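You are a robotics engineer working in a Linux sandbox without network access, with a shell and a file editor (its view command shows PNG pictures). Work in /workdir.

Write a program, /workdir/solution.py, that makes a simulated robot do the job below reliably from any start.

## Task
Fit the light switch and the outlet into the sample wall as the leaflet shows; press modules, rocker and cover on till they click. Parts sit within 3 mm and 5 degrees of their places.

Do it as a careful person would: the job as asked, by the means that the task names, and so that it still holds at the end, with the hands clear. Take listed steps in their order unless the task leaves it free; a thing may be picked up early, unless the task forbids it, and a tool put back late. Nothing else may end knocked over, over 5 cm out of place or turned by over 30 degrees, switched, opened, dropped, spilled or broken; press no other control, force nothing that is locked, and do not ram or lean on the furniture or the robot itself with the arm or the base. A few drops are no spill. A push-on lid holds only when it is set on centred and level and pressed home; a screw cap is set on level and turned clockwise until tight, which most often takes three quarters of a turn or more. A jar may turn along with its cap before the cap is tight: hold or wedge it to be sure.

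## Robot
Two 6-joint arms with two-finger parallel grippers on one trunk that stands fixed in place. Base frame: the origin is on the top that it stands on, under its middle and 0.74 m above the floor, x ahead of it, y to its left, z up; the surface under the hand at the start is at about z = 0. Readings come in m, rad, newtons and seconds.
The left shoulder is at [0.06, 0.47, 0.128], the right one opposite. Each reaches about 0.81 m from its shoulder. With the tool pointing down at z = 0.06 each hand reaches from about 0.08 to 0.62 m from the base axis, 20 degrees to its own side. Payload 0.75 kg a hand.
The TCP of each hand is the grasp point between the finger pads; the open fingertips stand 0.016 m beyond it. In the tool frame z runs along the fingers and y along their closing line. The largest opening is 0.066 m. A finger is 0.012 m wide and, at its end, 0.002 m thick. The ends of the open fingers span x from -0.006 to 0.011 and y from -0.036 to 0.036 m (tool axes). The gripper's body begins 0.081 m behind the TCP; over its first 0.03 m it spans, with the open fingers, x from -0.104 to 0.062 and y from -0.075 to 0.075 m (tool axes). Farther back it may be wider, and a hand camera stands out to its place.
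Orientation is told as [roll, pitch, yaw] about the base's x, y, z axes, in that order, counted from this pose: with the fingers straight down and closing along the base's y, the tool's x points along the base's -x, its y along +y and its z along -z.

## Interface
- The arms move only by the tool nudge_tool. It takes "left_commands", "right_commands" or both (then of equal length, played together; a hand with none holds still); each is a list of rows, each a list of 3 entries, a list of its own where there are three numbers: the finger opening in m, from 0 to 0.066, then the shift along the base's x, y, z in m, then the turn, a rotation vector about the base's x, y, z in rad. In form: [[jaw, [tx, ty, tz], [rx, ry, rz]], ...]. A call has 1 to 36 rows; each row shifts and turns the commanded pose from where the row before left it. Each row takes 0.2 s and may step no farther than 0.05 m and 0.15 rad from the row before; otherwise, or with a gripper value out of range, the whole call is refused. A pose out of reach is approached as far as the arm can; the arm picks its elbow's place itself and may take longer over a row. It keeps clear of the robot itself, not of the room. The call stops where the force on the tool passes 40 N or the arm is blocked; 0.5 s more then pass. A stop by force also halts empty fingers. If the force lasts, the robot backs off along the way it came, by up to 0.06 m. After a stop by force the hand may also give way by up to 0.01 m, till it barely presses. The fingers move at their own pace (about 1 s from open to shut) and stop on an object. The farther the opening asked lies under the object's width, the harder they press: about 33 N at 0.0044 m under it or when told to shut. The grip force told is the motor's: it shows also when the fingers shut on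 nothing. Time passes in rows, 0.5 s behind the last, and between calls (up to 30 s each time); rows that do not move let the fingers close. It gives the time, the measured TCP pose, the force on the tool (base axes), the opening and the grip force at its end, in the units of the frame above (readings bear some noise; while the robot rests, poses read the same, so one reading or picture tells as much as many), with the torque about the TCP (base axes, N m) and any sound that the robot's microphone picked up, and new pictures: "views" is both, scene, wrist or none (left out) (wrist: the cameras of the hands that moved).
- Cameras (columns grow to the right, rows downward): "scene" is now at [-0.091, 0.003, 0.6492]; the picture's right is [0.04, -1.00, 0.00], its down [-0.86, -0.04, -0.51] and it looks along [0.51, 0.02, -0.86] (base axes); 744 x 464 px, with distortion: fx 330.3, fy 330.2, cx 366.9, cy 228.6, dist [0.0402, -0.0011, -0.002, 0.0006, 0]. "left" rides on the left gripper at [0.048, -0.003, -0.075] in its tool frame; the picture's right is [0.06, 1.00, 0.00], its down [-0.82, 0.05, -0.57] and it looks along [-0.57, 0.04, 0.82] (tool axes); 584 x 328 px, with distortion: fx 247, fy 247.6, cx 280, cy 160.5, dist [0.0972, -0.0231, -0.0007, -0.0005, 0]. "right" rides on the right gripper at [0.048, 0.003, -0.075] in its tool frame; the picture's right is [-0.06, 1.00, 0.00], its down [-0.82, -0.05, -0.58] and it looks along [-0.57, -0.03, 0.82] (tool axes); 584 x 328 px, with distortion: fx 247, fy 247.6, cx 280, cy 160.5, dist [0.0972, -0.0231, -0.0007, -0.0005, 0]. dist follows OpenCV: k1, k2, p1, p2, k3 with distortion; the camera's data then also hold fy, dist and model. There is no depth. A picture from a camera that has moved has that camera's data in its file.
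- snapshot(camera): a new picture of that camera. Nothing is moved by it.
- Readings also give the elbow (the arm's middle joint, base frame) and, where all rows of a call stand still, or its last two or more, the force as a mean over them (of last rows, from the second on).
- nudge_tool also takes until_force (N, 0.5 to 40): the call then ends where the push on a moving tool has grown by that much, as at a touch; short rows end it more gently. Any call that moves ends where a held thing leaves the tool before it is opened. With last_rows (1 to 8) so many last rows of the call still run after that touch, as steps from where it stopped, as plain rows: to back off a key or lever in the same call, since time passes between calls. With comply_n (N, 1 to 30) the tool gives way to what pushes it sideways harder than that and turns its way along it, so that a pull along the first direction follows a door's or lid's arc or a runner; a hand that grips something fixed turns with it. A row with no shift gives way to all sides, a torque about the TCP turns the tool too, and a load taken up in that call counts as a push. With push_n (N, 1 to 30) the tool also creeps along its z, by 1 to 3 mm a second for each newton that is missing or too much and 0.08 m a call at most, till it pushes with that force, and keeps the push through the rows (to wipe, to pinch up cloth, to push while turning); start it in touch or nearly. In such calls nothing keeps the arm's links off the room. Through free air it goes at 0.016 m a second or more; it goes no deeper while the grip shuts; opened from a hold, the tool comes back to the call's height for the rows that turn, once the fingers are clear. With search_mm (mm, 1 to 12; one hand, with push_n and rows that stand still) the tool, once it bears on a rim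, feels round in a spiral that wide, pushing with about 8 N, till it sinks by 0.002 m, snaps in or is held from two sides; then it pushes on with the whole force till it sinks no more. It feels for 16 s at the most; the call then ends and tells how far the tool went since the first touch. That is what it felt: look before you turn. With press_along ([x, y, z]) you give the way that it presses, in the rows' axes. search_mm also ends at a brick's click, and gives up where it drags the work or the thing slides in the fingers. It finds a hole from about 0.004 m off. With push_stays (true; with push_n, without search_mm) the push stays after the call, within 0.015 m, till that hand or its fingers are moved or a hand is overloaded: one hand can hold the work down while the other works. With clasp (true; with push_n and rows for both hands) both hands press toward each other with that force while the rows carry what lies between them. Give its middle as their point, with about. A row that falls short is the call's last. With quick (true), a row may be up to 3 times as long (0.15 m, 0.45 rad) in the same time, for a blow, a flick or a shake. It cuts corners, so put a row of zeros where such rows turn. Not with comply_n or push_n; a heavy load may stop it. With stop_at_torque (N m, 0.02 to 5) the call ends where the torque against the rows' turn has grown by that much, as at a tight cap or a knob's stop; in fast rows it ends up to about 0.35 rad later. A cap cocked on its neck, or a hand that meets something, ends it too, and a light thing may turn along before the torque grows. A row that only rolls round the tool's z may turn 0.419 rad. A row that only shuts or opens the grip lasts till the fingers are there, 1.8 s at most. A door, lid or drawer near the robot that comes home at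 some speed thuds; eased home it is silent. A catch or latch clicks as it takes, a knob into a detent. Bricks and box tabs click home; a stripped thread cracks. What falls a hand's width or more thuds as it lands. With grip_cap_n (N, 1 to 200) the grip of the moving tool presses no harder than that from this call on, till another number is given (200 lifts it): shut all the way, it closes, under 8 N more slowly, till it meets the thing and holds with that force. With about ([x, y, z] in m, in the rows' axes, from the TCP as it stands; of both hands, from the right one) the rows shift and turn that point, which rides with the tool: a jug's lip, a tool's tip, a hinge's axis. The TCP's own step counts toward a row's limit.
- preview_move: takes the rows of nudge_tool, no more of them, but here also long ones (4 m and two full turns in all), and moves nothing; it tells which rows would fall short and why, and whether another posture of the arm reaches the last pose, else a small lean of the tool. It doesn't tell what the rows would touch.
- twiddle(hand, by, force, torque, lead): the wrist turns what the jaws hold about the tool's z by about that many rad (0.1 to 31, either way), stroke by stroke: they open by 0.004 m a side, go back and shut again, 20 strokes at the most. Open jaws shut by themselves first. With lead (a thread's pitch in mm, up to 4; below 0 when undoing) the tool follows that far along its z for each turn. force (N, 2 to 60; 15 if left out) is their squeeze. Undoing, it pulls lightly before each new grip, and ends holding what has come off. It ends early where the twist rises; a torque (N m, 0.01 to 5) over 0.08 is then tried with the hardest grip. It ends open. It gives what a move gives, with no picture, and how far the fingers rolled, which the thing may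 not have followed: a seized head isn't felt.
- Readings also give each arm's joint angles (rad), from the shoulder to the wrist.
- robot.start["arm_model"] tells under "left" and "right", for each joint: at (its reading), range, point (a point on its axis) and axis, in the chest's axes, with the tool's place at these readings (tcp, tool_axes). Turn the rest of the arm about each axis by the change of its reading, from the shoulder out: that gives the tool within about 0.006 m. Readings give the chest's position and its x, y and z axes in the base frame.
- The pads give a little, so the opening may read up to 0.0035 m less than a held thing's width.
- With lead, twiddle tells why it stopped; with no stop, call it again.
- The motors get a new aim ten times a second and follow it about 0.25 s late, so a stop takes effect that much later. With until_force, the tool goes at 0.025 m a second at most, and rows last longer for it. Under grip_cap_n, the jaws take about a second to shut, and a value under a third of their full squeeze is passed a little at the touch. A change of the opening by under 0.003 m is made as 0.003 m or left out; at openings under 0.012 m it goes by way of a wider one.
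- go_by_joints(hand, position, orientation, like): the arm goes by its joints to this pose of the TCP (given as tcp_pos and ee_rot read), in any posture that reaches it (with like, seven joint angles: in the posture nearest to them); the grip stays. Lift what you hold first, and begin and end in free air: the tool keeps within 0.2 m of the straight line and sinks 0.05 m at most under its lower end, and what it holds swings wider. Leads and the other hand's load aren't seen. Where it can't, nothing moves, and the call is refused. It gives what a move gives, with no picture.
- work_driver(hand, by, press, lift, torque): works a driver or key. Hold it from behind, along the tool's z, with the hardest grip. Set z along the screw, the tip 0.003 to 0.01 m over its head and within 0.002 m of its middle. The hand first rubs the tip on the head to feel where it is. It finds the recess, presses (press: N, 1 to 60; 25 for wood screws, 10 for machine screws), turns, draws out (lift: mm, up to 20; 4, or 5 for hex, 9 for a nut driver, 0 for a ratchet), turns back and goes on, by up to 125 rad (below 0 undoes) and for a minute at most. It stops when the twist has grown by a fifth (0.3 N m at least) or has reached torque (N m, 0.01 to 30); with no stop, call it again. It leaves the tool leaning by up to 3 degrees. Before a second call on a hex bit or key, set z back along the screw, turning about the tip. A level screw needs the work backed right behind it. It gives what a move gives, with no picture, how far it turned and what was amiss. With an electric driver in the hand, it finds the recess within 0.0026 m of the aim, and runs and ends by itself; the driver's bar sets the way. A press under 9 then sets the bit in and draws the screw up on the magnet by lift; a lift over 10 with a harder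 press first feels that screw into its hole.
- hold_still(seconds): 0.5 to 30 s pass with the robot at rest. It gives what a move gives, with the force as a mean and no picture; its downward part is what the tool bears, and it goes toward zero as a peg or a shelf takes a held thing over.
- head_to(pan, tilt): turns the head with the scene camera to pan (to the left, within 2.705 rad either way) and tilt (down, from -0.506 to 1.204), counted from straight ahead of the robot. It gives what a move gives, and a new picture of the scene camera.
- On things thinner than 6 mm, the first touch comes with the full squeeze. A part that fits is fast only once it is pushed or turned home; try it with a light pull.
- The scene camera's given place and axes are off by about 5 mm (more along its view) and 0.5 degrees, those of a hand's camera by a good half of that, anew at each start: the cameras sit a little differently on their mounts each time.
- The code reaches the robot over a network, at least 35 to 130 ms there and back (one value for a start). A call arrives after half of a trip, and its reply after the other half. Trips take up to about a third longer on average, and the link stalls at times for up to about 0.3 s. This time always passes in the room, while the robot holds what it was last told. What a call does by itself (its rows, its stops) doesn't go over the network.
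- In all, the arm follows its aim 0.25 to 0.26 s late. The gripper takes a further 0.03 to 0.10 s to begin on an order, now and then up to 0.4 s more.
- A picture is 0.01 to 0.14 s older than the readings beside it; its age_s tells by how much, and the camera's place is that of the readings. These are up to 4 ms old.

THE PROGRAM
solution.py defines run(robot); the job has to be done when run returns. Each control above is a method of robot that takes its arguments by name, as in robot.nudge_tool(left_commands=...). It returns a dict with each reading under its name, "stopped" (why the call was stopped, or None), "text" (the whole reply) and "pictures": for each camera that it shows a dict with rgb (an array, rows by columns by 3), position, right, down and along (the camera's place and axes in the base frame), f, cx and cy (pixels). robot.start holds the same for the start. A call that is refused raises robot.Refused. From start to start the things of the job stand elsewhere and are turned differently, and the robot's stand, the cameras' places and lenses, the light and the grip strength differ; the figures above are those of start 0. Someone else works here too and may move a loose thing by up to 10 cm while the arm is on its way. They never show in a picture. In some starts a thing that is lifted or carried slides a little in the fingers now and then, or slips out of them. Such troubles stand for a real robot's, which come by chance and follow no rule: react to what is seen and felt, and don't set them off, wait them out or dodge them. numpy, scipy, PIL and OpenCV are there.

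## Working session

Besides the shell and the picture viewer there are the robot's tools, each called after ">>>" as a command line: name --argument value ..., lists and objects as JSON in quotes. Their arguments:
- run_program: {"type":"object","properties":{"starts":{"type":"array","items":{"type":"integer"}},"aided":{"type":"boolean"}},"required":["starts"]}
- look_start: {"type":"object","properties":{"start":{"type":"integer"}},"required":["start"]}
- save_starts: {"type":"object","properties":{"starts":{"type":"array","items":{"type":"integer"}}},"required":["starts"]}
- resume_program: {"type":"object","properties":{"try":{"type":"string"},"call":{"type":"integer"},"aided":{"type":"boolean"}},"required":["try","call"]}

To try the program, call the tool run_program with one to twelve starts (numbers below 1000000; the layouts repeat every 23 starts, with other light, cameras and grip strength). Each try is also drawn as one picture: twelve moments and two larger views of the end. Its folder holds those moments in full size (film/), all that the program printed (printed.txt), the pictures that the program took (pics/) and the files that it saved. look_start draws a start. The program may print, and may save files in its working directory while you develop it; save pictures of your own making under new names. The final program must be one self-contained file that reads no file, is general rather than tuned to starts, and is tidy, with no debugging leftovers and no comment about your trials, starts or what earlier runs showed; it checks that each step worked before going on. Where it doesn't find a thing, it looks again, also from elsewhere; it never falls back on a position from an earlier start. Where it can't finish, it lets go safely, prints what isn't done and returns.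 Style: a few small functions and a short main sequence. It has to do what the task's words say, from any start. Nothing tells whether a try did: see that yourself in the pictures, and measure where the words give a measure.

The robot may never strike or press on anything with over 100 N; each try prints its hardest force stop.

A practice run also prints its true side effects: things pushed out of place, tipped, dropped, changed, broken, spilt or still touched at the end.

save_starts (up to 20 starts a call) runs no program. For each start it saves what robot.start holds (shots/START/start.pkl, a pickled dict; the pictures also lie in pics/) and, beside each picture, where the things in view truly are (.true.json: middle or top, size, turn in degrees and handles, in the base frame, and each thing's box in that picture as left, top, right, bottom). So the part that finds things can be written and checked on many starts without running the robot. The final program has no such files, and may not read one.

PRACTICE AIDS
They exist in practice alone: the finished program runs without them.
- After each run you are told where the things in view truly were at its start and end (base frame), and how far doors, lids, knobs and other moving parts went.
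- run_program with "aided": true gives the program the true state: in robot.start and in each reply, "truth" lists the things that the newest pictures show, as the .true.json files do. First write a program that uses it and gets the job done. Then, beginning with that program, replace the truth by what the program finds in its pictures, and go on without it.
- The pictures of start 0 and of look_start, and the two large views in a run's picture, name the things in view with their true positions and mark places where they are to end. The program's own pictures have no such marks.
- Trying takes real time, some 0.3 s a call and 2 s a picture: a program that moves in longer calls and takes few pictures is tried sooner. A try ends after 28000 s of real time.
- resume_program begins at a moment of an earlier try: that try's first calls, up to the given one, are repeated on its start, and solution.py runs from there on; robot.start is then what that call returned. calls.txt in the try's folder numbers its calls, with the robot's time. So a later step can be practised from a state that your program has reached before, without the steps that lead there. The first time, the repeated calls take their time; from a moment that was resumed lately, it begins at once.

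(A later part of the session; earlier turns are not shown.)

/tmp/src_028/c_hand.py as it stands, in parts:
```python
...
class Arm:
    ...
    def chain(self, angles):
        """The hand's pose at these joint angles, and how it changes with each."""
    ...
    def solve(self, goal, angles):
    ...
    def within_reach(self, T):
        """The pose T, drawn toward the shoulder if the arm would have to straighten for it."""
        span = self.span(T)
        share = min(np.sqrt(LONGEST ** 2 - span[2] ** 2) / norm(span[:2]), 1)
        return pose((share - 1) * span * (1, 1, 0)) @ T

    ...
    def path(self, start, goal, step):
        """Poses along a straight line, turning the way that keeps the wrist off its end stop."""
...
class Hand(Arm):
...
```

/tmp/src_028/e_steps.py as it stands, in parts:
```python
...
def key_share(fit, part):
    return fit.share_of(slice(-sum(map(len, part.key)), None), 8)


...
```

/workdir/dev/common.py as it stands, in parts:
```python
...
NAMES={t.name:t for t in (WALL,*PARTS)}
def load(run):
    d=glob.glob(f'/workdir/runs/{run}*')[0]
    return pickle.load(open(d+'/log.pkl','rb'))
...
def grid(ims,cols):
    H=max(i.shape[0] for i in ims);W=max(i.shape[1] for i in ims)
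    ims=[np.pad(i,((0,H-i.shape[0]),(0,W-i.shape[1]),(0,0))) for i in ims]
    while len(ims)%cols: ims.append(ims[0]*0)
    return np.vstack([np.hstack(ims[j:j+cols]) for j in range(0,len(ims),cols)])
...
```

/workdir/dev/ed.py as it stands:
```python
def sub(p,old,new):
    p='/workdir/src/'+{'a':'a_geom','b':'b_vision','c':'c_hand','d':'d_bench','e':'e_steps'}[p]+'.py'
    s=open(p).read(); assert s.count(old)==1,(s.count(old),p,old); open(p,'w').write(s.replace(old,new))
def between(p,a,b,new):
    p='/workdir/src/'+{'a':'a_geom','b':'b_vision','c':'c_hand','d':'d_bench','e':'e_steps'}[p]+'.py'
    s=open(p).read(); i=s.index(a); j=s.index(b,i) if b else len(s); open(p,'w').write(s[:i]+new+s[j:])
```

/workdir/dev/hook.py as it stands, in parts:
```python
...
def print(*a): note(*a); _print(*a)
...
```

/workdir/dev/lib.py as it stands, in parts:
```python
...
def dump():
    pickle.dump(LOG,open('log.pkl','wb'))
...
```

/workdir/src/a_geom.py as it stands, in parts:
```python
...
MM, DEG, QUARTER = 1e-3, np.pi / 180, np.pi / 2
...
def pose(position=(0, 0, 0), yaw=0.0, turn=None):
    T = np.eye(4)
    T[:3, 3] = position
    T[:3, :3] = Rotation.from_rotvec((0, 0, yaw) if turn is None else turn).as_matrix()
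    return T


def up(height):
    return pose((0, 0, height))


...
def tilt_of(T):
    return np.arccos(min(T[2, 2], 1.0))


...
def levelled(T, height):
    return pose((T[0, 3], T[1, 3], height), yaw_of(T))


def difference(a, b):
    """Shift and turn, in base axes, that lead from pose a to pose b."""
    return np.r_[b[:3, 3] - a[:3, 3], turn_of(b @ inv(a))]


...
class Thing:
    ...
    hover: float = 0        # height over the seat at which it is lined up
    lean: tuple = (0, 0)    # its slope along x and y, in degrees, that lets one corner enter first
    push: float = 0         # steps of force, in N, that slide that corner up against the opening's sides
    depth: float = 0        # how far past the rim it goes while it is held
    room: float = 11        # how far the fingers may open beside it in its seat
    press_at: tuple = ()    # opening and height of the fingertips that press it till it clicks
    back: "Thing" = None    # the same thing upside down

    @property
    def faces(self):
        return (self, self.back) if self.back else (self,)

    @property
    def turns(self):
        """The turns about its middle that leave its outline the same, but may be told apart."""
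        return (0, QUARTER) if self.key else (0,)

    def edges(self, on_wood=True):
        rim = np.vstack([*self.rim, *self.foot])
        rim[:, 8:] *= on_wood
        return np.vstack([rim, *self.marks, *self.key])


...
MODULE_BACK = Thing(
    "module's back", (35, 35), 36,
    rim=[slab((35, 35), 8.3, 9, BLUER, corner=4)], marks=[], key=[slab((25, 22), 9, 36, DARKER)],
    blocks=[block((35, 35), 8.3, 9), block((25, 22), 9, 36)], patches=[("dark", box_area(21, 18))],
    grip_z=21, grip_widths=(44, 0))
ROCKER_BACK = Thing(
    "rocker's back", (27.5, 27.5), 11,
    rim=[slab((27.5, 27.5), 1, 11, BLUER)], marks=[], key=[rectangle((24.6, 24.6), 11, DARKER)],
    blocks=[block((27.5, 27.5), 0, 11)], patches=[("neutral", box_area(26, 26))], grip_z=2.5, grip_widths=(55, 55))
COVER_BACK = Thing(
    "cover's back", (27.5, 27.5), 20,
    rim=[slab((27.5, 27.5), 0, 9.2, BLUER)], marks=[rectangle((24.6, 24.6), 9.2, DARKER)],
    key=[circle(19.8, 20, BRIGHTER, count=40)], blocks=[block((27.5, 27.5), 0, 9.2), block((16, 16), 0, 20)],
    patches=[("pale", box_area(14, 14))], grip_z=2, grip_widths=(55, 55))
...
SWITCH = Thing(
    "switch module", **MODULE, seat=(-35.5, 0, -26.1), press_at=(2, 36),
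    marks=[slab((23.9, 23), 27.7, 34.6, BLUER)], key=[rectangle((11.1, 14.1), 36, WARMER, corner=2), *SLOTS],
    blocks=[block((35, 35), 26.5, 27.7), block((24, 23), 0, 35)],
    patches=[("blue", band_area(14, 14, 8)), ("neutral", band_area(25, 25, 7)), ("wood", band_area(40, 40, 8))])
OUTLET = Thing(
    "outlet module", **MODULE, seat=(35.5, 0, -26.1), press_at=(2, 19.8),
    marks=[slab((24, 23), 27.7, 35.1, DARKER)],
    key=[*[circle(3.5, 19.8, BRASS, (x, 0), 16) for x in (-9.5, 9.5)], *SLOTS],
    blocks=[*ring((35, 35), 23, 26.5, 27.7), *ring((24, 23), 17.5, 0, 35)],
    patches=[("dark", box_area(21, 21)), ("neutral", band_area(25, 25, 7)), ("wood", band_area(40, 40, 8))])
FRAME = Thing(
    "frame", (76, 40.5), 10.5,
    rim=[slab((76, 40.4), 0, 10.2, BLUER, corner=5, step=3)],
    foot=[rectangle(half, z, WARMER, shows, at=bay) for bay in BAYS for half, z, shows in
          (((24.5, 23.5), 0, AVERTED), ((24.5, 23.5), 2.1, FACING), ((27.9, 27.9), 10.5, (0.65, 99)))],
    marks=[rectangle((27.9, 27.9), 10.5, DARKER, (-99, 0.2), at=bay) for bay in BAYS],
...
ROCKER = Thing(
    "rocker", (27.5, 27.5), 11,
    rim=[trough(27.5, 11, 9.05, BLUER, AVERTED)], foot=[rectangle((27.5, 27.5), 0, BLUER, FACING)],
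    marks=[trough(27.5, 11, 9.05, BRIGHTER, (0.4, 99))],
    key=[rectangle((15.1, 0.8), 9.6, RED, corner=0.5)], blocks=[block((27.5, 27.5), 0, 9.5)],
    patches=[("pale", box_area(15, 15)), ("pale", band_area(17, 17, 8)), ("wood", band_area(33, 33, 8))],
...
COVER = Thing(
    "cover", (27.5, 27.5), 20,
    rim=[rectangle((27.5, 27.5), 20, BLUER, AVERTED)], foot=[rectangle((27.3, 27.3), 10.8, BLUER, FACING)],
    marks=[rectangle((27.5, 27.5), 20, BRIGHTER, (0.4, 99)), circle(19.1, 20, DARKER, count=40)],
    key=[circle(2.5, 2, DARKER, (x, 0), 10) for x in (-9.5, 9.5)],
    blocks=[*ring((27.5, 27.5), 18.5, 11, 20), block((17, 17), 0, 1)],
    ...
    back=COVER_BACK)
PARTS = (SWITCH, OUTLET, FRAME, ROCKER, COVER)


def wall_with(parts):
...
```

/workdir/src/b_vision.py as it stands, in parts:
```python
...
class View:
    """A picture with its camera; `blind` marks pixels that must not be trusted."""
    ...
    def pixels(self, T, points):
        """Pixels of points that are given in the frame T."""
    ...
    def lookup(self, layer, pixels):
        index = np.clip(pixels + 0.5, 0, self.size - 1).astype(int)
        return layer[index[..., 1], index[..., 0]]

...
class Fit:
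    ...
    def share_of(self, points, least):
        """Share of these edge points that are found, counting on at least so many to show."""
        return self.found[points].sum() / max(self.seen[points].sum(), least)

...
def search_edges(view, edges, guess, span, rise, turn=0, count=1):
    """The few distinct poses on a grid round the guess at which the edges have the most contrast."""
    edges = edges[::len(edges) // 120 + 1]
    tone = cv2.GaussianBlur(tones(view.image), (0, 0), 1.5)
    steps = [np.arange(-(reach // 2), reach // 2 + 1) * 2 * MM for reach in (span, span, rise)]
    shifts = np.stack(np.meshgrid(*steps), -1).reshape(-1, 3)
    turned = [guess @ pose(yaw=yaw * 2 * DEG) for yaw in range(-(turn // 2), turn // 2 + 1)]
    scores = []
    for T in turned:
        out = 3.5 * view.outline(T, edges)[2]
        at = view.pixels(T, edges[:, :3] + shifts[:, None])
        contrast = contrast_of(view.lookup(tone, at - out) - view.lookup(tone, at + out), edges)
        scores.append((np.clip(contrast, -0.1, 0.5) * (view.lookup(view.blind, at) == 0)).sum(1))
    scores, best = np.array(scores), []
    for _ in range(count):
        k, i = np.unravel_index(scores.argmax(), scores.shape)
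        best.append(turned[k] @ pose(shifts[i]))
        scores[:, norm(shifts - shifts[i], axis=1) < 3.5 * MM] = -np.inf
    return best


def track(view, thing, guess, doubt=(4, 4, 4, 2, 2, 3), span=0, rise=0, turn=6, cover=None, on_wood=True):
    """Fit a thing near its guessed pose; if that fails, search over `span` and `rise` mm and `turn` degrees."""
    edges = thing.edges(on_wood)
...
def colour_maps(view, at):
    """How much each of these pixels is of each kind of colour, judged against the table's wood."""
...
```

>>> run_program --starts '[0]'

```text
start 0: the program ran to its end; ended at 54 s after 420 calls; force stops 0; side effects: none; picture: runs/029_start0/film.png
truly, at the start (base frame, m): double frame middle [0.261, 0.357, 0.005], turned 56.0 degrees; switch module middle [0.146, -0.022, 0.018], turned 29.0 degrees; outlet module middle [0.285, -0.143, 0.018], turned -24.0 degrees; switch rocker middle [0.232, -0.34, 0.005], turned 104.0 degrees; outlet cover middle [0.117, -0.182, 0.01], turned 71.0 degrees; switch and outlet leaflet middle [0.566, 0.011, 0.133], turned -86.0 degrees; new cartridge middle [0.25, -0.54, 0.032], turned -90.0 degrees
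truly, at the end (base frame, m): double frame middle [0.261, 0.357, 0.005], turned 56.0 degrees; switch module middle [0.146, -0.022, 0.018], turned 29.0 degrees; outlet module middle [0.285, -0.143, 0.018], turned -24.0 degrees; switch rocker middle [0.232, -0.34, 0.005], turned 104.0 degrees; outlet cover middle [0.117, -0.182, 0.01], turned 71.0 degrees; switch and outlet leaflet middle [0.566, 0.011, 0.133], turned -86.0 degrees; new cartridge middle [0.25, -0.54, 0.032], turned -90.0 degrees
```

```bash
cd /workdir && cat runs/029_start0/notes.txt; grep -n "" runs/026_start12/notes.txt | sed -n 1,200p | grep -v "lower\|wiggle\|press " | cut -c1-170 | tail -50
```

```text
[0] 0.55 0.003 0 [132, 145, 164, 176, 182, 182, 189, 164, 158, 182, 182, 182]
[0] 1.4 0.003 0 [132, 139, 164, 170, 170, 170, 170, 164, 158, 170, 170, 176]
[0] -0.4 0.003 0 [139, 145, 158, 170, 182, 176, 189, 170, 164, 189, 182, 189]
[0] 0.55 0.028 0 [126, 139, 151, 164, 176, 176, 176, 158, 145, 170, 176, 176]
[0] 0.55 0.09 0 [76, 76, 89, 101, 101, 108, 101, 89, 82, 101, 108, 101]
[0] 0.55 0.003 20 [120, 126, 139, 151, 164, 182, 195, 208, 139, 164, 182, 195]
[0] 0.55 0.003 -20 [208, 208, 189, 195, 195, 182, 170, 139, 189, 195, 182, 170]
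[0] real 58 cpu 1
109:[30] fetch rocker right [0.24 0.56] 226.2
110:[31]   see rocker [(1.0, 1.0), (0.68, 0.0)] [-0.47 -2.81  0.25 -0.29 -0.25 -0.64]
111:[32]   see rocker [(1.0, 1.0)] [ 0.8   2.15 -0.01 -0.    0.32  0.59]
112:[32]     settle 8 [ -0.05   0.8  -30.01  -0.46   0.83   0.14]
113:[33]   see rocker [(1.0, 1.0)] [-0.64  0.43  0.29  0.25  0.09  0.02]
114:[33]     settle 6 [ -0.2    1.27 -41.73  -0.02   0.77  -0.14]
115:[33]   width 0.0 0.055 [  0.11   1.34 -40.42  -0.11   0.68  -0.3 ]
116:[33] Trouble: the fingers missed the rocker
117:[33] fetch rocker right [0.24 0.56] 248.6
118:[34]   see rocker [(1.0, 1.0), (0.63, 0.0)] [ 0.21 -2.75  0.08 -0.65 -0.33 -0.53]
119:[35]   see rocker [(1.0, 1.0)] [ 0.37  2.04 -0.75  0.33  0.08  0.47]
120:[35]     settle 8 [  1.12  -0.19 -28.8   -0.29  -0.    -0.31]
121:[36]   see rocker [(1.0, 1.0)] [-0.11  0.35 -0.07  0.32  0.19  0.06]
122:[36]     settle 7 [  1.16   0.24 -42.88   0.21   0.21  -0.25]
123:[36]   width 0.0 0.055 [ -0.12  -0.14 -43.     0.25   0.54  -0.14]
124:[36] Trouble: the fingers missed the rocker
125:[36] fetch rocker right [0.24 0.56] 272.6
126:[37]   see rocker [(1.0, 1.0), (0.66, 0.0)] [-0.15 -2.74  0.67 -0.49 -0.41 -0.6 ]
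127:[38]   see rocker [(1.0, 1.0)] [ 0.56  2.36 -0.26  0.31  0.29  0.6 ]
128:[38]     settle 8 [  0.33  -0.17 -27.49  -0.32   0.54   0.05]
129:[39]   see rocker [(1.0, 1.0)] [-0.11  0.22 -0.2   0.2   0.17  0.02]
130:[39]     settle 6 [  0.63  -0.27 -40.89   0.06   0.48   0.12]
131:[39]   width 0.0 0.055 [  0.25  -0.64 -40.68  -0.14   0.6   -0.39]
132:[39] Trouble: the fingers missed the rocker
133:[39] fetch rocker right [0.24 0.56] 295.8
134:[40]   see rocker [(1.0, 1.0), (0.67, 0.0)] [-0.22 -2.78  0.11 -0.4  -0.07 -0.67]
135:[41]   see rocker [(1.0, 1.0)] [ 0.23  2.35 -0.42  0.37 -0.15  0.59]
136:[41]     settle 8 [  0.46  -0.68 -27.62  -0.39  -0.06  -0.23]
137:[42]   see rocker [(1.0, 1.0)] [ 0.17 -0.01  0.41  0.02  0.18  0.09]
138:[42]     settle 6 [  0.52  -0.09 -41.33  -0.29   0.35  -0.2 ]
139:[42]   width 0.0 0.055 [  1.77  -0.02 -40.71  -0.38   0.13  -0.31]
140:[42] Trouble: the fingers missed the rocker
141:[42] fetch rocker right [0.24 0.56] 318.8
142:[43]   see rocker [(1.0, 1.0), (0.63, 0.0)] [-0.33 -2.65  0.24 -0.53 -0.35 -0.5 ]
143:[44]   see rocker [(1.0, 1.0)] [ 0.61  2.09 -0.46  0.44  0.04  0.43]
144:[44]     settle 7 [  0.25   0.69 -27.22   0.2   -0.21   0.06]
145:[45]   see rocker [(1.0, 1.0)] [ 0.04  0.15  0.2  -0.06  0.09 -0.01]
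146:[45]     settle 6 [  0.33   0.78 -41.22   0.09  -0.02   0.06]
147:[45]   width 0.0 0.055 [  0.99   1.59 -40.84   0.5   -0.21   0.1 ]
148:[45] Trouble: the fingers missed the rocker
149:[45] fetch rocker right [0.24 0.56] 340.4
150:[46]   see rocker [(1.0, 1.0), (0.64, 0.0)] [-0.68 -2.54 -0.01 -0.59  0.02 -0.54]
151:[47]   see rocker [(1.0, 1.0)] [ 0.63  2.2  -0.29  0.4   0.02  0.56]
152:[47]     settle 8 [  0.58   0.77 -28.1   -0.01   0.25   0.24]
153:[48]   see rocker [(1.0, 1.0)] [-0.19  0.13  0.48  0.31  0.37  0.04]
154:[48]     settle 7 [  0.19   0.93 -41.35   0.27   0.93   0.1 ]
155:[48]   width 0.0 0.055 [  0.36   1.16 -40.44   0.39   0.67   0.16]
156:[48] Trouble: the fingers missed the rocker
157:[48] Not fitted or not clicked home: rocker, cover
158:[48] real 310 cpu 11
```

```bash
cd /workdir
cd dev && python3 - <<'EOF'
import pickle,glob
for r in ('024','025','028'):
    n=0
    for d in sorted(glob.glob(f'/workdir/runs/{r}*/samples.pkl')):
        for s in pickle.load(open(d,'rb')):
            n+=1
            if n<3 or r=='028': print(r,d.split('/')[-2],s['part'],list(s.keys()) if n<2 else '',s['truth'] and (s['truth']['centre'],s['truth']['tilt']),len(s['views']))
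    print(r,n)
EOF
python3 - <<'EOF'
import json,glob,pickle,numpy as np
for n in range(23):
    st=pickle.load(open(f'/workdir/shots/{n}/start.pkl','rb'))
    sh=[np.add(st['arm_model'][s]['point'][1],st['chest position'])[:2] for s in ('left','right')]
    seen={}
    for f in glob.glob(f'/workdir/shots/{n}/pics/*.true.json'):
        for t in json.load(open(f))['things']: seen[t['name']]=t
    out=[(k[:9],round(min(np.linalg.norm(t['centre'][:2]-s) for s in sh),3)) for k,t in seen.items()]
    print(n,[o for o in out if o[1]<0.23], [(k[:12],t['centre'],t.get('size')) for k,t in seen.items() if not any(w in k for w in('frame','module','rocker','cover','leaflet'))])
EOF
```

```text
024 024_start4 switch module ['part', 'fitted', 'wall', 'scene', 'truth', 'views', 'n', 'guess'] ([0.299, -0.016, 0.068], 18) 2
024 024_start4 switch module  ([0.317, -0.021, 0.07], 0) 2
024 6
025 025_start4 outlet module ['part', 'fitted', 'wall', 'scene', 'truth', 'views', 'n'] ([0.301, -0.085, 0.068], 23) 2
025 025_start4 frame  ([0.277, -0.021, 0.067], 11) 1
025 26
028 028_start10 cover ['part', 'wall', 'scene', 'truth', 'views'] ([0.277, -0.226, 0.015], 19) 3
028 028_start10 rocker  ([0.321, -0.207, 0.015], 23) 3
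028 028_start10 switch module  ([0.408, 0.056, 0.03], 69) 3
028 028_start13 rocker  ([0.296, -0.245, 0.005], 180) 3
028 028_start13 outlet module  ([0.347, -0.267, 0.023], 15) 3
028 028_start13 switch module  ([0.347, 0.129, 0.027], 62) 3
028 028_start14 cover  ([0.253, -0.212, 0.01], 180) 3
028 028_start14 rocker  ([0.195, -0.012, 0.005], 180) 3
028 028_start14 switch module  ([0.342, 0.213, 0.018], 180) 3
028 028_start15 cover  [] 0
028 028_start15 rocker  ([0.224, -0.021, 0.015], 158) 3
028 028_start15 outlet module  ([0.19, 0.015, 0.027], 41) 3
028 028_start15 switch module  [] 0
028 028_start15 frame  ([0.276, 0.354, 0.011], 8) 3
028 028_start17 cover  [] 0
028 028_start17 rocker  [] 0
028 028_start17 outlet module  [] 0
028 028_start17 switch module  [] 0
028 028_start17 frame  [] 0
028 028_start22 cover  ([0.219, -0.294, 0.01], 180) 3
028 20
0 [('switch ro', np.float64(0.215)), ('new cartr', np.float64(0.203))] [('new cartridg', [0.25, -0.54, 0.032], [0.035, 0.035, 0.064])]
1 [] []
2 [('switch ro', np.float64(0.199)), ('new cartr', np.float64(0.203))] [('new cartridg', [0.25, -0.54, 0.032], [0.035, 0.035, 0.064])]
3 [] []
4 [('outlet co', np.float64(0.222))] [('new cartridg', [0.25, -0.64, 0.032], [0.035, 0.035, 0.064])]
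5 [('new cartr', np.float64(0.191))] [('new cartridg', [0.25, -0.49, 0.032], [0.035, 0.035, 0.064])]
6 [('double fr', np.float64(0.219))] []
7 [('outlet co', np.float64(0.186))] []
8 [('outlet co', np.float64(0.204))] []
9 [('outlet mo', np.float64(0.207))] []
10 [] [('new cartridg', [0.25, -0.64, 0.032], [0.035, 0.035, 0.064])]
11 [('switch ro', np.float64(0.164))] []
12 [('double fr', np.float64(0.228)), ('switch ro', np.float64(0.166)), ('new cartr', np.float64(0.184))] [('new cartridg', [0.2, -0.59, 0.032], [0.035, 0.035, 0.064])]
13 [] [('new cartridg', [0.25, -0.64, 0.032], [0.035, 0.035, 0.064])]
14 [] []
15 [('double fr', np.float64(0.213))] []
16 [('double fr', np.float64(0.202)), ('outlet co', np.float64(0.209)), ('new cartr', np.float64(0.203))] [('new cartridg', [0.25, -0.54, 0.032], [0.035, 0.035, 0.064])]
17 [('outlet co', np.float64(0.203))] []
18 [('double fr', np.float64(0.221))] []
19 [] [('new cartridg', [0.25, -0.64, 0.032], [0.035, 0.035, 0.064])]
20 [('outlet co', np.float64(0.159))] []
21 [] [('new cartridg', [0.25, -0.64, 0.032], [0.035, 0.035, 0.064])]
22 [('outlet co', np.float64(0.188))] [('new cartridg', [0.25, -0.64, 0.032], [0.035, 0.035, 0.064])]
```

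```bash
cd /workdir && grep -h "SAMPLE\|Trouble" runs/028_start17/notes.txt runs/028_start15/notes.txt | cut -c1-150; ls runs/028_start17; python3 - <<'EOF'
import pickle,cv2,numpy as np
ims=[]
for r,idx in (('028_start17',(0,4)),('028_start15',(0,3))):
    S=pickle.load(open(f'/workdir/runs/{r}/samples.pkl','rb'))
    ims.append(np.hstack([S[i]['scene']['rgb'].astype(np.uint8)[...,::-1] for i in idx]))
cv2.imwrite('dev/a.png',np.vstack(ims))
EOF
```

```text
[7] Trouble the cover is not where it was seen
[12] SAMPLE cover 27 []
[16] SAMPLE rocker 16 []
[20] SAMPLE outlet module 40 []
[24] SAMPLE switch module 37 []
[32] SAMPLE frame 6 []
[13] SAMPLE cover 4 []
[19] Trouble the rocker is not where it was seen
[22] Trouble the rocker is not where it was seen
[27] SAMPLE rocker 5 (48, [0.224, -0.021, 0.015], 111.0, 158)
[38] SAMPLE outlet module 7 (30, [0.19, 0.015, 0.027], 53.0, 41)
[45] SAMPLE switch module 18 (132, [0.351, 0.4, 0.018], 177.0, 0)
[50] SAMPLE switch module 5 []
[54] SAMPLE frame 41 (87, [0.276, 0.354, 0.011], -47.0, 8)
calls.txt
film
film.png
log.pkl
notes.txt
pics
printed.txt
samples.pkl
solution.py
```

View /workdir/dev/a.png

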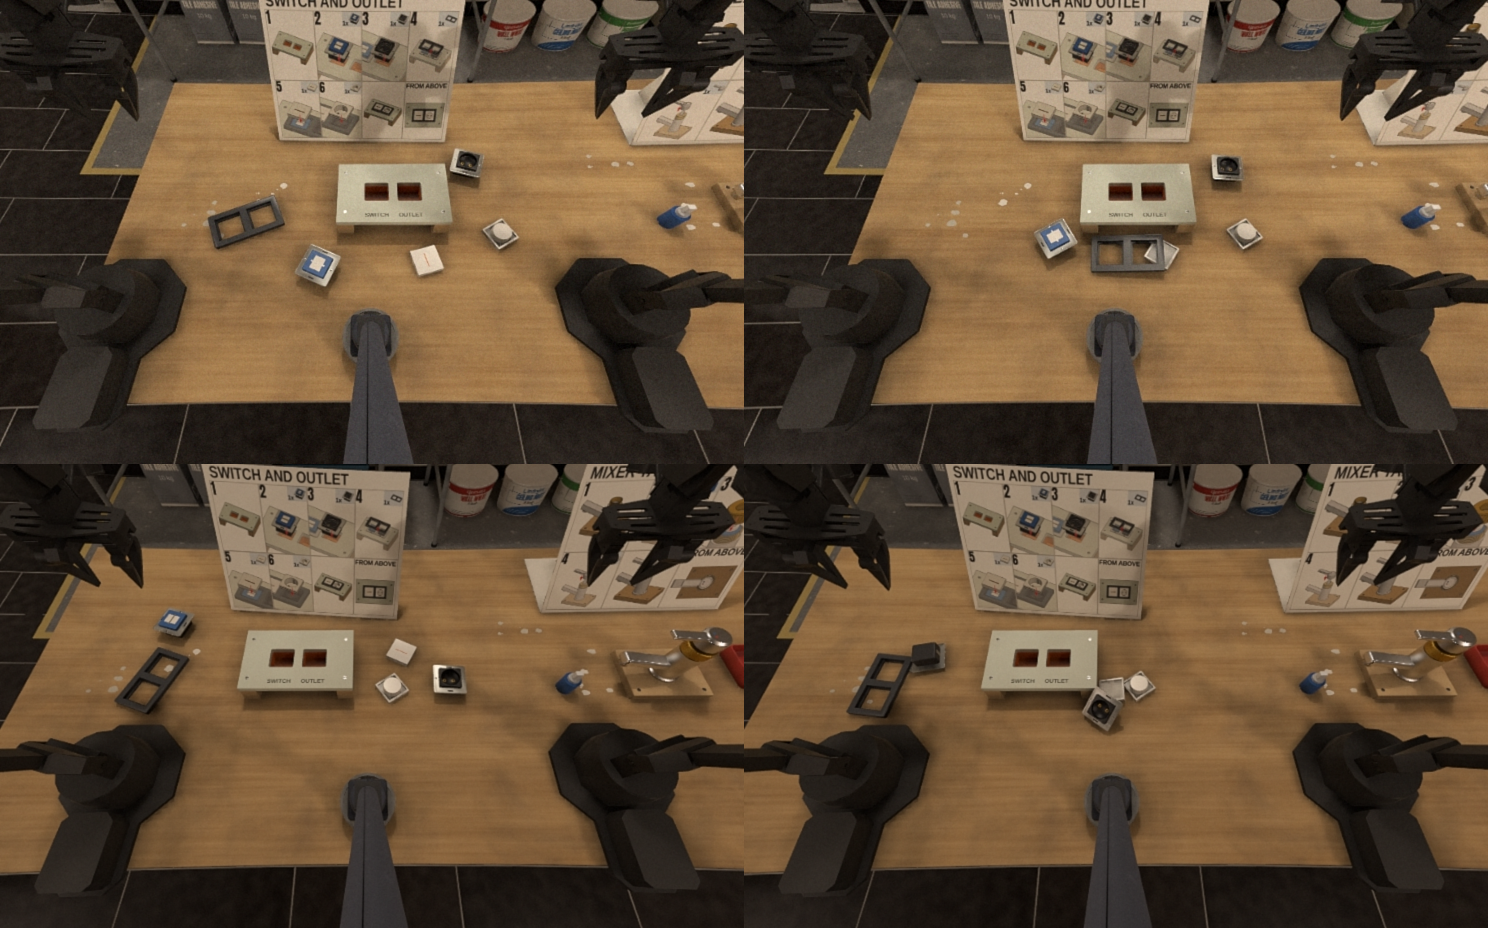

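```bash
cd /workdir/dev && python3 - <<'EOF'
from common import *
st=pickle.load(open('/workdir/shots/0/start.pkl','rb'))
print(st['arm_model']['right']['range'], st['arm_model']['right']['at'])
h=Hand(types.SimpleNamespace(start=st),'right')
def sol(goal):
    a=h.angles
    for p in h.path(h.reading,up(.1)@levelled(goal,goal[2,3]),.03)+h.path(up(.1)@levelled(goal,goal[2,3]),goal,.03): a=h.solve(h.within_reach(p),a)
    return a,norm(difference(h.chain(a)[0],goal)[:3])
for r in (0.25,0.35,0.45,0.52):
  for tw,lean in ((0,0),(0,35),(0,-35),(0,-78),(45,-78),(90,-78),(-90,-78),(90,35),(150,-35),(150,35)):
    b=0.9; goal=pose((*(h.shoulder[:2]+r*np.array([np.cos(b),np.sin(b)])),0.05 if lean<-60 else .02),b+tw*DEG)@pose(turn=(0,lean*DEG,0))
    a,e=sol(goal); print(r,tw,lean,a,round(e*1e3))
EOF
```

```text
[[-3.05433, 3.05433], [-1.81514, 1.22173], [0.0, 0.0], [0.03491, 3.10669], [-3.05433, 3.05433], [-1.8326, 2.19911], [-3.05433, 3.05433]] [0.59533, 0.00244, 0.0, 1.44059, 0.00279, 1.71775, 0.59132]
0.25 0 0 [ 0.9  -0.1   2.39 -0.    0.85 -0.  ] 0
0.25 0 35 [ 0.9   0.33  1.97 -0.    1.46 -0.  ] 0
0.25 0 -35 [ 0.9  -0.41  2.84  0.    0.1  -0.  ] 0
0.25 0 -78 [ 0.9   0.62  3.17 -0.   -2.01 -0.  ] 0
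0.25 45 -78 [-0.07  0.3   2.73  1.37  1.38 -3.03] 0
0.25 90 -78 [ 0.2   0.48  2.2   0.85  1.67 -2.79] 0
0.25 -90 -78 [ 1.6   0.48  2.2  -0.85  1.67  2.79] 0
0.25 90 35 [ 1.37  0.09  2.35 -0.61  1.1  -0.71] 0
0.25 150 -35 [ 0.73  0.27  2.04  0.2   1.41 -2.88] 0
0.25 150 35 [ 1.33 -0.29  2.78 -1.11  0.55 -1.24] 0
0.35 0 0 [ 0.9   0.18  2.02 -0.    0.94 -0.  ] 0
0.35 0 35 [ 0.9   0.59  1.5  -0.    1.66 -0.  ] 0
0.35 0 -35 [ 0.9  -0.06  2.52  0.    0.08 -0.  ] 0
0.35 0 -78 [ 0.9   0.28  2.86 -0.   -1.36 -0.  ] 0
0.35 45 -78 [ 0.27  0.37  2.48  1.66  1.33 -2.84] 0
0.35 90 -78 [ 0.36  0.63  1.86  1.01  1.71 -2.58] 0
0.35 -90 -78 [ 1.44  0.63  1.86 -1.01  1.71  2.58] 0
0.35 90 35 [ 1.25  0.32  1.99 -0.63  1.16 -0.87] 0
0.35 150 -35 [ 0.77  0.53  1.6   0.22  1.59 -2.81] 0
0.35 150 35 [ 1.16  0.    2.46 -1.12  0.47 -1.38] 0
0.45 0 0 [ 0.9   0.46  1.58  0.    1.1  -0.  ] 0
0.45 0 35 [ 0.9   0.98  0.77 -0.    2.   -0.  ] 0
0.45 0 -35 [ 0.9   0.2   2.15  0.    0.18 -0.  ] 0
0.45 0 -78 [ 0.9   0.36  2.51 -0.   -1.09 -0.  ] 0
0.45 45 -78 [ 0.44  0.49  2.16  1.76  1.23 -2.65] 0
0.45 90 -78 [ 0.46  0.83  1.41  1.13  1.76 -2.34] 0
0.45 -90 -78 [ 1.34  0.83  1.41 -1.13  1.76  2.33] 0
0.45 90 35 [ 1.18  0.57  1.55 -0.62  1.28 -1.04] 0
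0.45 150 -35 [ 0.79  0.87  0.97  0.24  1.87 -2.72] 0
0.45 150 35 [ 1.08  0.25  2.1  -0.93  0.48 -1.66] 0
0.52 0 0 [ 0.9   0.69  1.17  0.    1.28 -0.  ] 0
0.52 0 35 [ 0.9   1.12  0.49 -0.    2.14 -0.  ] 51
0.52 0 -35 [ 0.9   0.38  1.87  0.    0.29 -0.  ] 0
0.52 0 -78 [ 0.9   0.45  2.26 -0.   -0.93 -0.  ] 0
0.52 45 -78 [ 0.52  0.61  1.89  1.77  1.16 -2.5 ] 0
0.52 90 -78 [ 0.52  1.04  0.97  1.21  1.81 -2.1 ] 0
0.52 -90 -78 [ 1.28  1.04  0.97 -1.21  1.81  2.1 ] 0
0.52 90 35 [ 1.14  0.78  1.14 -0.6   1.41 -1.17] 0
0.52 150 -35 [ 0.8   1.05  0.61  0.27  2.03 -2.66] 38
0.52 150 35 [ 1.05  0.42  1.81 -0.77  0.55 -1.87] 0
```

```bash
cd /workdir/dev && cp -r ../src /tmp/src_029 && python3 - <<'EOF'
from ed import *
sub('a','''PARTS = (SWITCH, OUTLET, FRAME, ROCKER, COVER)
''','''PARTS = (SWITCH, OUTLET, FRAME, ROCKER, COVER)
BACKS = (MODULE_BACK, ROCKER_BACK, COVER_BACK)
''')
sub('a','''    def edges(self, on_wood=True):''','''    @property
    def corners(self):
        return np.array(list(product(*[(-half, half) for half in self.half], (0, self.top)))) * MM

    def edges(self, on_wood=True):''')
sub('b','''    return best



def hunt''','''    return best


def hunt''')
EOF
cat > t16.py <<'EOF'
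# all hunt candidates of all samples -> cands.pkl
from common import *
import time
from multiprocessing import Pool
def one(a):
    r,s,k=a; p,cam,blind=s['views'][k][:3]; part=NAMES[s['part']]; t=s['truth']
    v=View(p,cam); v.blind=blind; out=[]
    maps=colour_maps(v,np.dstack(np.meshgrid(*map(np.arange,v.size))))
    rnd=np.random.default_rng(1)
    for face in part.faces:
        spots=np.c_[rnd.uniform(-1,1,(2000,2))*face.half,np.full(2000,.9*face.top)]
        for T in hunt(v,face):
          for q in face.turns:
            f=track(v,face,T@pose(yaw=q),(5,5,6,7,7,6),on_wood=False)
            col=np.prod([v.lookup(maps[c]*(1-maps['plaster']),v.pixels(f.pose,spots[a(*spots.T[:2])][:60]*MM)).mean() for c,a in face.patches if c!='wood'])
            bl=v.lookup(v.blind,v.pixels(f.pose,face.edges()[:,:3])).mean()
            tilt=tilt_of(f.pose)/DEG; tilt=tilt if face is part else 180-tilt
            c=(f.pose@up(part.top*MM/2))[:3,3]; err=norm(c-t['centre'])*1e3
            out.append(dict(back=face is not part,share=f.share,key=key_share(f,face),rim=f.share_of(slice(sum(map(len,[*face.rim,*face.foot]))),30),col=col,blind=bl,tilt=tilt,c=c,err=err,right=err<22 and abs(tilt-t['tilt'])<10,pose=f.pose,seen=f.seen,found=f.found))
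    return r,s['part'],t,k,s['wall'],out
jobs=[]
for r in sys.argv[1:]:
  for d in sorted(glob.glob(f'/workdir/runs/{r}*/samples.pkl')):
    for i,s in enumerate(pickle.load(open(d,'rb'))):
        if s['truth']: jobs+=[((d,i),s,k) for k in range(len(s['views']))]
cv2.setNumThreads(1)
pickle.dump(Pool(2).map(one,jobs),open('cands.pkl','wb'))
EOF
time OMP_NUM_THREADS=1 python3 t16.py 024 025 028
cat > t17.py <<'EOF'
from common import *
R=pickle.load(open('cands.pkl','rb'))
f=lambda c:f"{'B' if c['back'] else 'F'} s{c['share']:.2f} k{c['key']:.2f} r{c['rim']:.2f} c{c['col']:.2f} b{c['blind']:.2f} z{c['c'][2]*1e3:.0f} t{c['tilt']:.0f} e{c['err']:.0f}" if c else '-'
for r,name,t,k,wall,out in R:
    ok=[c for c in out if c['blind']<.25 and -0.012<c['c'][2]<0.1]
    g=max([c for c in ok if c['right']],key=lambda c:c['share']+c['key'],default=None)
    b=max([c for c in ok if not c['right']],key=lambda c:c['share']+c['key'],default=None)
    if not g or min(g['share'],g['key'])<.7 or g['col']<.4 or (b and min(b['share'],b['key'])>.55): print(r[0][14:25],r[1],k,name[:6],t['tilt'],'|',f(g),'|',f(b))
print(len(R))
EOF
python3 t17.py
```

```text
024_start4/ 0 1 switch 18 | F s0.85 k0.94 r0.68 c0.94 b0.10 z68 t19 e4 | B s0.70 k0.62 r0.76 c0.87 b0.00 z4 t146 e280
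024_start4/ 2 0 outlet 22 | - | B s0.72 k0.72 r0.72 c0.97 b0.00 z22 t170 e63
024_start4/ 2 1 outlet 22 | F s0.33 k0.25 r0.38 c0.93 b0.00 z52 t30 e16 | B s0.71 k0.82 r0.64 c0.92 b0.00 z30 t174 e34
024_start8/ 0 0 switch 0 | F s0.88 k0.97 r0.82 c0.79 b0.05 z71 t1 e11 | B s0.70 k0.73 r0.67 c0.96 b0.00 z52 t177 e172
024_start8/ 0 1 switch 0 | F s0.93 k0.95 r0.87 c0.83 b0.09 z71 t1 e14 | B s0.82 k1.00 r0.67 c0.98 b0.00 z38 t175 e218
024_start8/ 1 0 switch 22 | F s0.87 k0.94 r0.76 c0.89 b0.00 z67 t23 e10 | B s0.71 k0.74 r0.68 c0.96 b0.00 z51 t177 e201
024_start8/ 1 1 switch 22 | F s0.44 k0.32 r0.46 c0.83 b0.00 z50 t28 e18 | B s0.83 k0.90 r0.77 c0.93 b0.00 z5 t141 e299
024_start8/ 2 0 outlet 24 | F s0.80 k1.00 r0.59 c0.76 b0.00 z60 t25 e12 | B s0.69 k0.77 r0.64 c0.78 b0.00 z48 t143 e31
024_start8/ 2 1 outlet 24 | F s0.94 k1.00 r0.87 c0.74 b0.00 z60 t26 e13 | F s0.75 k0.89 r0.80 c0.76 b0.00 z56 t8 e13
025_start4/ 0 0 outlet 23 | F s0.94 k0.98 r0.90 c0.78 b0.00 z69 t23 e3 | B s0.70 k0.70 r0.70 c0.94 b0.00 z55 t137 e29
025_start4/ 0 1 outlet 23 | - | B s0.57 k0.57 r0.57 c0.98 b0.00 z23 t156 e70
025_start4/ 4 0 frame 0 | F s0.81 k0.81 r0.72 c1.00 b0.00 z68 t0 e3 | F s0.55 k0.55 r0.57 c0.96 b0.00 z40 t8 e40
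025_start4/ 5 0 rocker 0 | F s1.00 k1.00 r1.00 c0.93 b0.00 z70 t0 e2 | F s0.67 k0.90 r0.59 c0.92 b0.00 z66 t23 e5
025_start4/ 6 0 rocker 0 | F s1.00 k1.00 r1.00 c0.95 b0.00 z71 t0 e3 | F s0.60 k0.90 r0.51 c0.86 b0.00 z69 t21 e2
025_start4/ 7 1 rocker 0 | F s0.89 k1.00 r0.83 c0.96 b0.00 z71 t0 e2 | B s0.57 k0.69 r0.46 c0.97 b0.00 z45 t166 e58
025_start4/ 8 0 rocker 0 | F s1.00 k1.00 r1.00 c0.94 b0.00 z70 t0 e3 | F s0.75 k0.80 r0.73 c0.77 b0.00 z78 t22 e9
025_start4/ 10 0 cover 6 | F s0.86 k1.00 r0.75 c0.88 b0.00 z61 t6 e2 | F s0.63 k0.75 r0.78 c0.74 b0.00 z4 t31 e95
025_start8/ 0 0 outlet 27 | F s0.59 k0.17 r0.65 c0.77 b0.00 z64 t30 e15 | B s0.74 k0.55 r0.90 c0.93 b0.00 z-6 t126 e103
025_start8/ 0 1 outlet 27 | F s0.85 k0.88 r0.74 c0.77 b0.00 z60 t27 e13 | B s0.66 k0.66 r0.65 c0.82 b0.00 z9 t129 e82
025_start8/ 1 0 frame 11 | F s0.59 k0.59 r0.63 c0.80 b0.08 z62 t14 e13 | F s0.52 k0.52 r0.46 c0.87 b0.05 z56 t21 e9
025_start8/ 3 0 frame 0 | F s0.63 k0.63 r0.70 c0.97 b0.00 z67 t7 e10 | F s0.62 k0.62 r0.64 c1.00 b0.00 z45 t5 e28
025_start8/ 5 0 rocker 0 | F s0.97 k1.00 r0.95 c0.94 b0.00 z70 t1 e11 | F s0.68 k0.77 r0.66 c0.94 b0.00 z70 t14 e15
025_start8/ 6 0 rocker 0 | F s1.00 k1.00 r1.00 c0.95 b0.00 z71 t0 e12 | F s0.87 k0.90 r0.86 c0.89 b0.00 z74 t13 e13
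025_start8/ 6 1 rocker 0 | F s0.85 k1.00 r0.77 c0.97 b0.00 z72 t0 e10 | F s0.61 k0.77 r0.46 c0.97 b0.00 z56 t6 e34
025_start8/ 7 0 rocker 18 | F s0.98 k1.00 r0.97 c0.93 b0.00 z69 t20 e12 | B s0.62 k0.80 r0.47 c1.00 b0.00 z77 t172 e82
025_start8/ 7 1 rocker 18 | F s0.46 k0.23 r0.53 c0.80 b0.00 z71 t9 e7 | B s0.48 k0.62 r0.35 c0.99 b0.00 z76 t178 e58
025_start8/ 8 0 rocker 0 | F s0.85 k1.00 r0.76 c0.95 b0.00 z65 t0 e11 | F s0.83 k0.73 r0.85 c0.69 b0.00 z68 t12 e7
025_start8/ 8 1 rocker 0 | F s0.87 k1.00 r0.79 c0.97 b0.00 z65 t0 e10 | B s0.56 k0.65 r0.48 c0.89 b0.00 z55 t179 e53
025_start8/ 10 0 cover 16 | F s0.99 k0.91 r1.00 c0.94 b0.00 z71 t15 e12 | F s0.60 k0.80 r0.64 c0.79 b0.00 z37 t48 e50
025_start8/ 11 0 cover 3 | - | F s0.53 k0.75 r0.34 c0.77 b0.22 z0 t27 e89
025_start8/ 11 1 cover 3 | - | F s0.19 k0.54 r0.20 c0.24 b0.00 z97 t13 e70
028_start10 0 1 cover 19 | F s0.92 k0.65 r0.95 c0.81 b0.00 z14 t17 e10 | F s0.34 k0.73 r0.46 c0.63 b0.00 z1 t45 e22
028_start10 1 0 rocker 23 | F s0.93 k1.00 r0.89 c0.91 b0.00 z16 t23 e9 | F s0.57 k0.83 r0.44 c0.80 b0.00 z39 t56 e26
028_start10 1 1 rocker 23 | F s1.00 k1.00 r1.00 c0.90 b0.00 z16 t21 e10 | F s0.90 k0.93 r0.90 c0.89 b0.00 z18 t34 e9
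028_start10 1 2 rocker 23 | F s0.91 k1.00 r0.86 c0.79 b0.00 z17 t23 e11 | B s0.64 k0.79 r0.51 c0.90 b0.00 z30 t154 e159
028_start10 2 0 switch 69 | - | B s0.49 k0.57 r0.41 c0.77 b0.00 z15 t127 e26
028_start10 2 1 switch 69 | - | B s0.50 k0.63 r0.42 c0.58 b0.00 z5 t170 e33
028_start10 2 2 switch 69 | - | B s0.53 k0.49 r0.57 c0.85 b0.00 z8 t129 e127
028_start13 0 0 rocker 180 | B s0.96 k1.00 r0.92 c1.00 b0.00 z1 t174 e5 | B s0.83 k0.82 r0.84 c1.00 b0.00 z2 t161 e5
028_start13 0 1 rocker 180 | B s0.93 k0.96 r0.90 c1.00 b0.00 z2 t171 e5 | B s0.86 k0.82 r0.89 c1.00 b0.00 z2 t165 e5
028_start13 0 2 rocker 180 | B s0.68 k0.45 r0.88 c1.00 b0.00 z4 t174 e5 | B s0.54 k0.65 r0.45 c0.89 b0.17 z-1 t131 e149
028_start13 1 0 outlet 15 | F s0.97 k1.00 r0.93 c0.88 b0.00 z24 t16 e4 | B s0.75 k0.68 r0.79 c0.81 b0.00 z14 t161 e10
028_start13 1 1 outlet 15 | F s0.94 k1.00 r0.88 c0.90 b0.00 z23 t16 e4 | B s0.80 k0.79 r0.80 c0.84 b0.00 z10 t159 e14
028_start13 1 2 outlet 15 | F s0.87 k0.91 r0.82 c0.75 b0.00 z23 t16 e3 | B s0.65 k0.79 r0.55 c0.93 b0.00 z7 t163 e21
028_start13 2 1 switch 62 | F s0.68 k0.72 r0.69 c0.57 b0.00 z16 t60 e13 | F s0.53 k0.51 r0.71 c0.48 b0.00 z-10 t50 e39
028_start13 2 2 switch 62 | F s0.54 k0.46 r0.48 c0.51 b0.00 z10 t58 e17 | B s0.58 k0.59 r0.58 c0.85 b0.00 z43 t148 e130
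028_start14 0 1 cover 180 | B s0.81 k0.95 r0.96 c1.00 b0.00 z8 t177 e2 | B s0.62 k0.60 r0.59 c1.00 b0.00 z5 t163 e5
028_start14 0 2 cover 180 | B s0.73 k0.95 r0.84 c1.00 b0.00 z9 t179 e3 | B s0.59 k0.65 r0.64 c1.00 b0.00 z-5 t169 e16
028_start14 1 0 rocker 180 | B s0.69 k0.58 r0.79 c0.98 b0.00 z5 t177 e4 | B s0.70 k0.52 r0.85 c1.00 b0.00 z-5 t151 e12
028_start14 1 1 rocker 180 | B s0.76 k0.77 r0.74 c0.97 b0.00 z2 t176 e5 | B s0.73 k0.82 r0.66 c0.98 b0.00 z0 t167 e7
028_start14 1 2 rocker 180 | B s0.88 k0.99 r0.79 c0.98 b0.00 z-2 t172 e8 | B s0.73 k0.98 r0.51 c0.92 b0.00 z34 t176 e224
028_start14 2 0 switch 180 | B s0.87 k0.82 r0.91 c1.00 b0.00 z23 t172 e6 | B s0.72 k0.76 r0.69 c1.00 b0.00 z22 t162 e5
028_start14 2 1 switch 180 | - | B s0.67 k0.38 r0.85 c0.85 b0.00 z12 t163 e8
028_start14 2 2 switch 180 | B s0.90 k0.77 r0.99 c1.00 b0.00 z22 t179 e6 | B s0.65 k0.87 r0.50 c1.00 b0.00 z32 t165 e14
028_start15 1 0 rocker 158 | B s0.62 k0.31 r0.90 c1.00 b0.00 z15 t158 e6 | B s0.61 k0.60 r0.62 c0.87 b0.21 z1 t172 e48
028_start15 1 1 rocker 158 | B s0.79 k0.69 r0.89 c1.00 b0.00 z15 t158 e4 | B s0.61 k0.61 r0.61 c0.91 b0.22 z-1 t168 e48
028_start15 1 2 rocker 158 | - | B s0.70 k0.79 r0.62 c0.90 b0.00 z39 t171 e157
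028_start15 2 0 outlet 41 | F s0.96 k0.95 r0.96 c0.77 b0.00 z28 t42 e11 | B s0.70 k0.71 r0.69 c0.79 b0.02 z7 t175 e23
028_start15 2 1 outlet 41 | F s0.45 k0.23 r0.52 c0.55 b0.00 z13 t37 e15 | B s0.71 k0.68 r0.73 c0.94 b0.00 z-2 t163 e31
028_start15 2 2 outlet 41 | F s0.92 k0.91 r0.90 c0.69 b0.00 z28 t42 e10 | B s0.66 k0.90 r0.50 c0.82 b0.00 z8 t147 e25
100
real	5m12.378s
user	8m55.468s
sys	0m55.155s
```

```bash
cd /workdir/dev && cat > t18.py <<'EOF'
from common import *
R=pickle.load(open('cands.pkl','rb')); ims=[]
want=[tuple(a.split(',')) for a in sys.argv[1:]]
for r,name,t,k,wall,out in R:
    if not any(w[0] in r[0] and int(w[1])==r[1] and (len(w)<3 or int(w[2])==k) for w in want): continue
    p,cam,blind=pickle.load(open(r[0],'rb'))[r[1]]['views'][k][:3]; v=View(p,cam)
    u=v.pixels(up(0),np.array([t['centre']]))[0]; H=int(os.environ.get('H',55))
    im=cv2.getRectSubPix(p['rgb'].astype(np.uint8)[...,::-1].copy(),(2*H,2*H),tuple(map(float,u))); im=cv2.resize(im,(400,400),interpolation=cv2.INTER_CUBIC)
    im=np.clip((im/255.)**0.7*255,0,255).astype(np.uint8); cv2.putText(im,f"{r[0][14:25]} {r[1]} v{k} {t['tilt']}",(4,16),0,.5,(0,255,255),1); ims.append(im)
cv2.imwrite('a.png',grid(ims,4))
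EOF
python3 t18.py 028_start14,2 028_start10,2 028_start13,2 025_start8,11 024_start4,2,0
```

```text
(no output)
```

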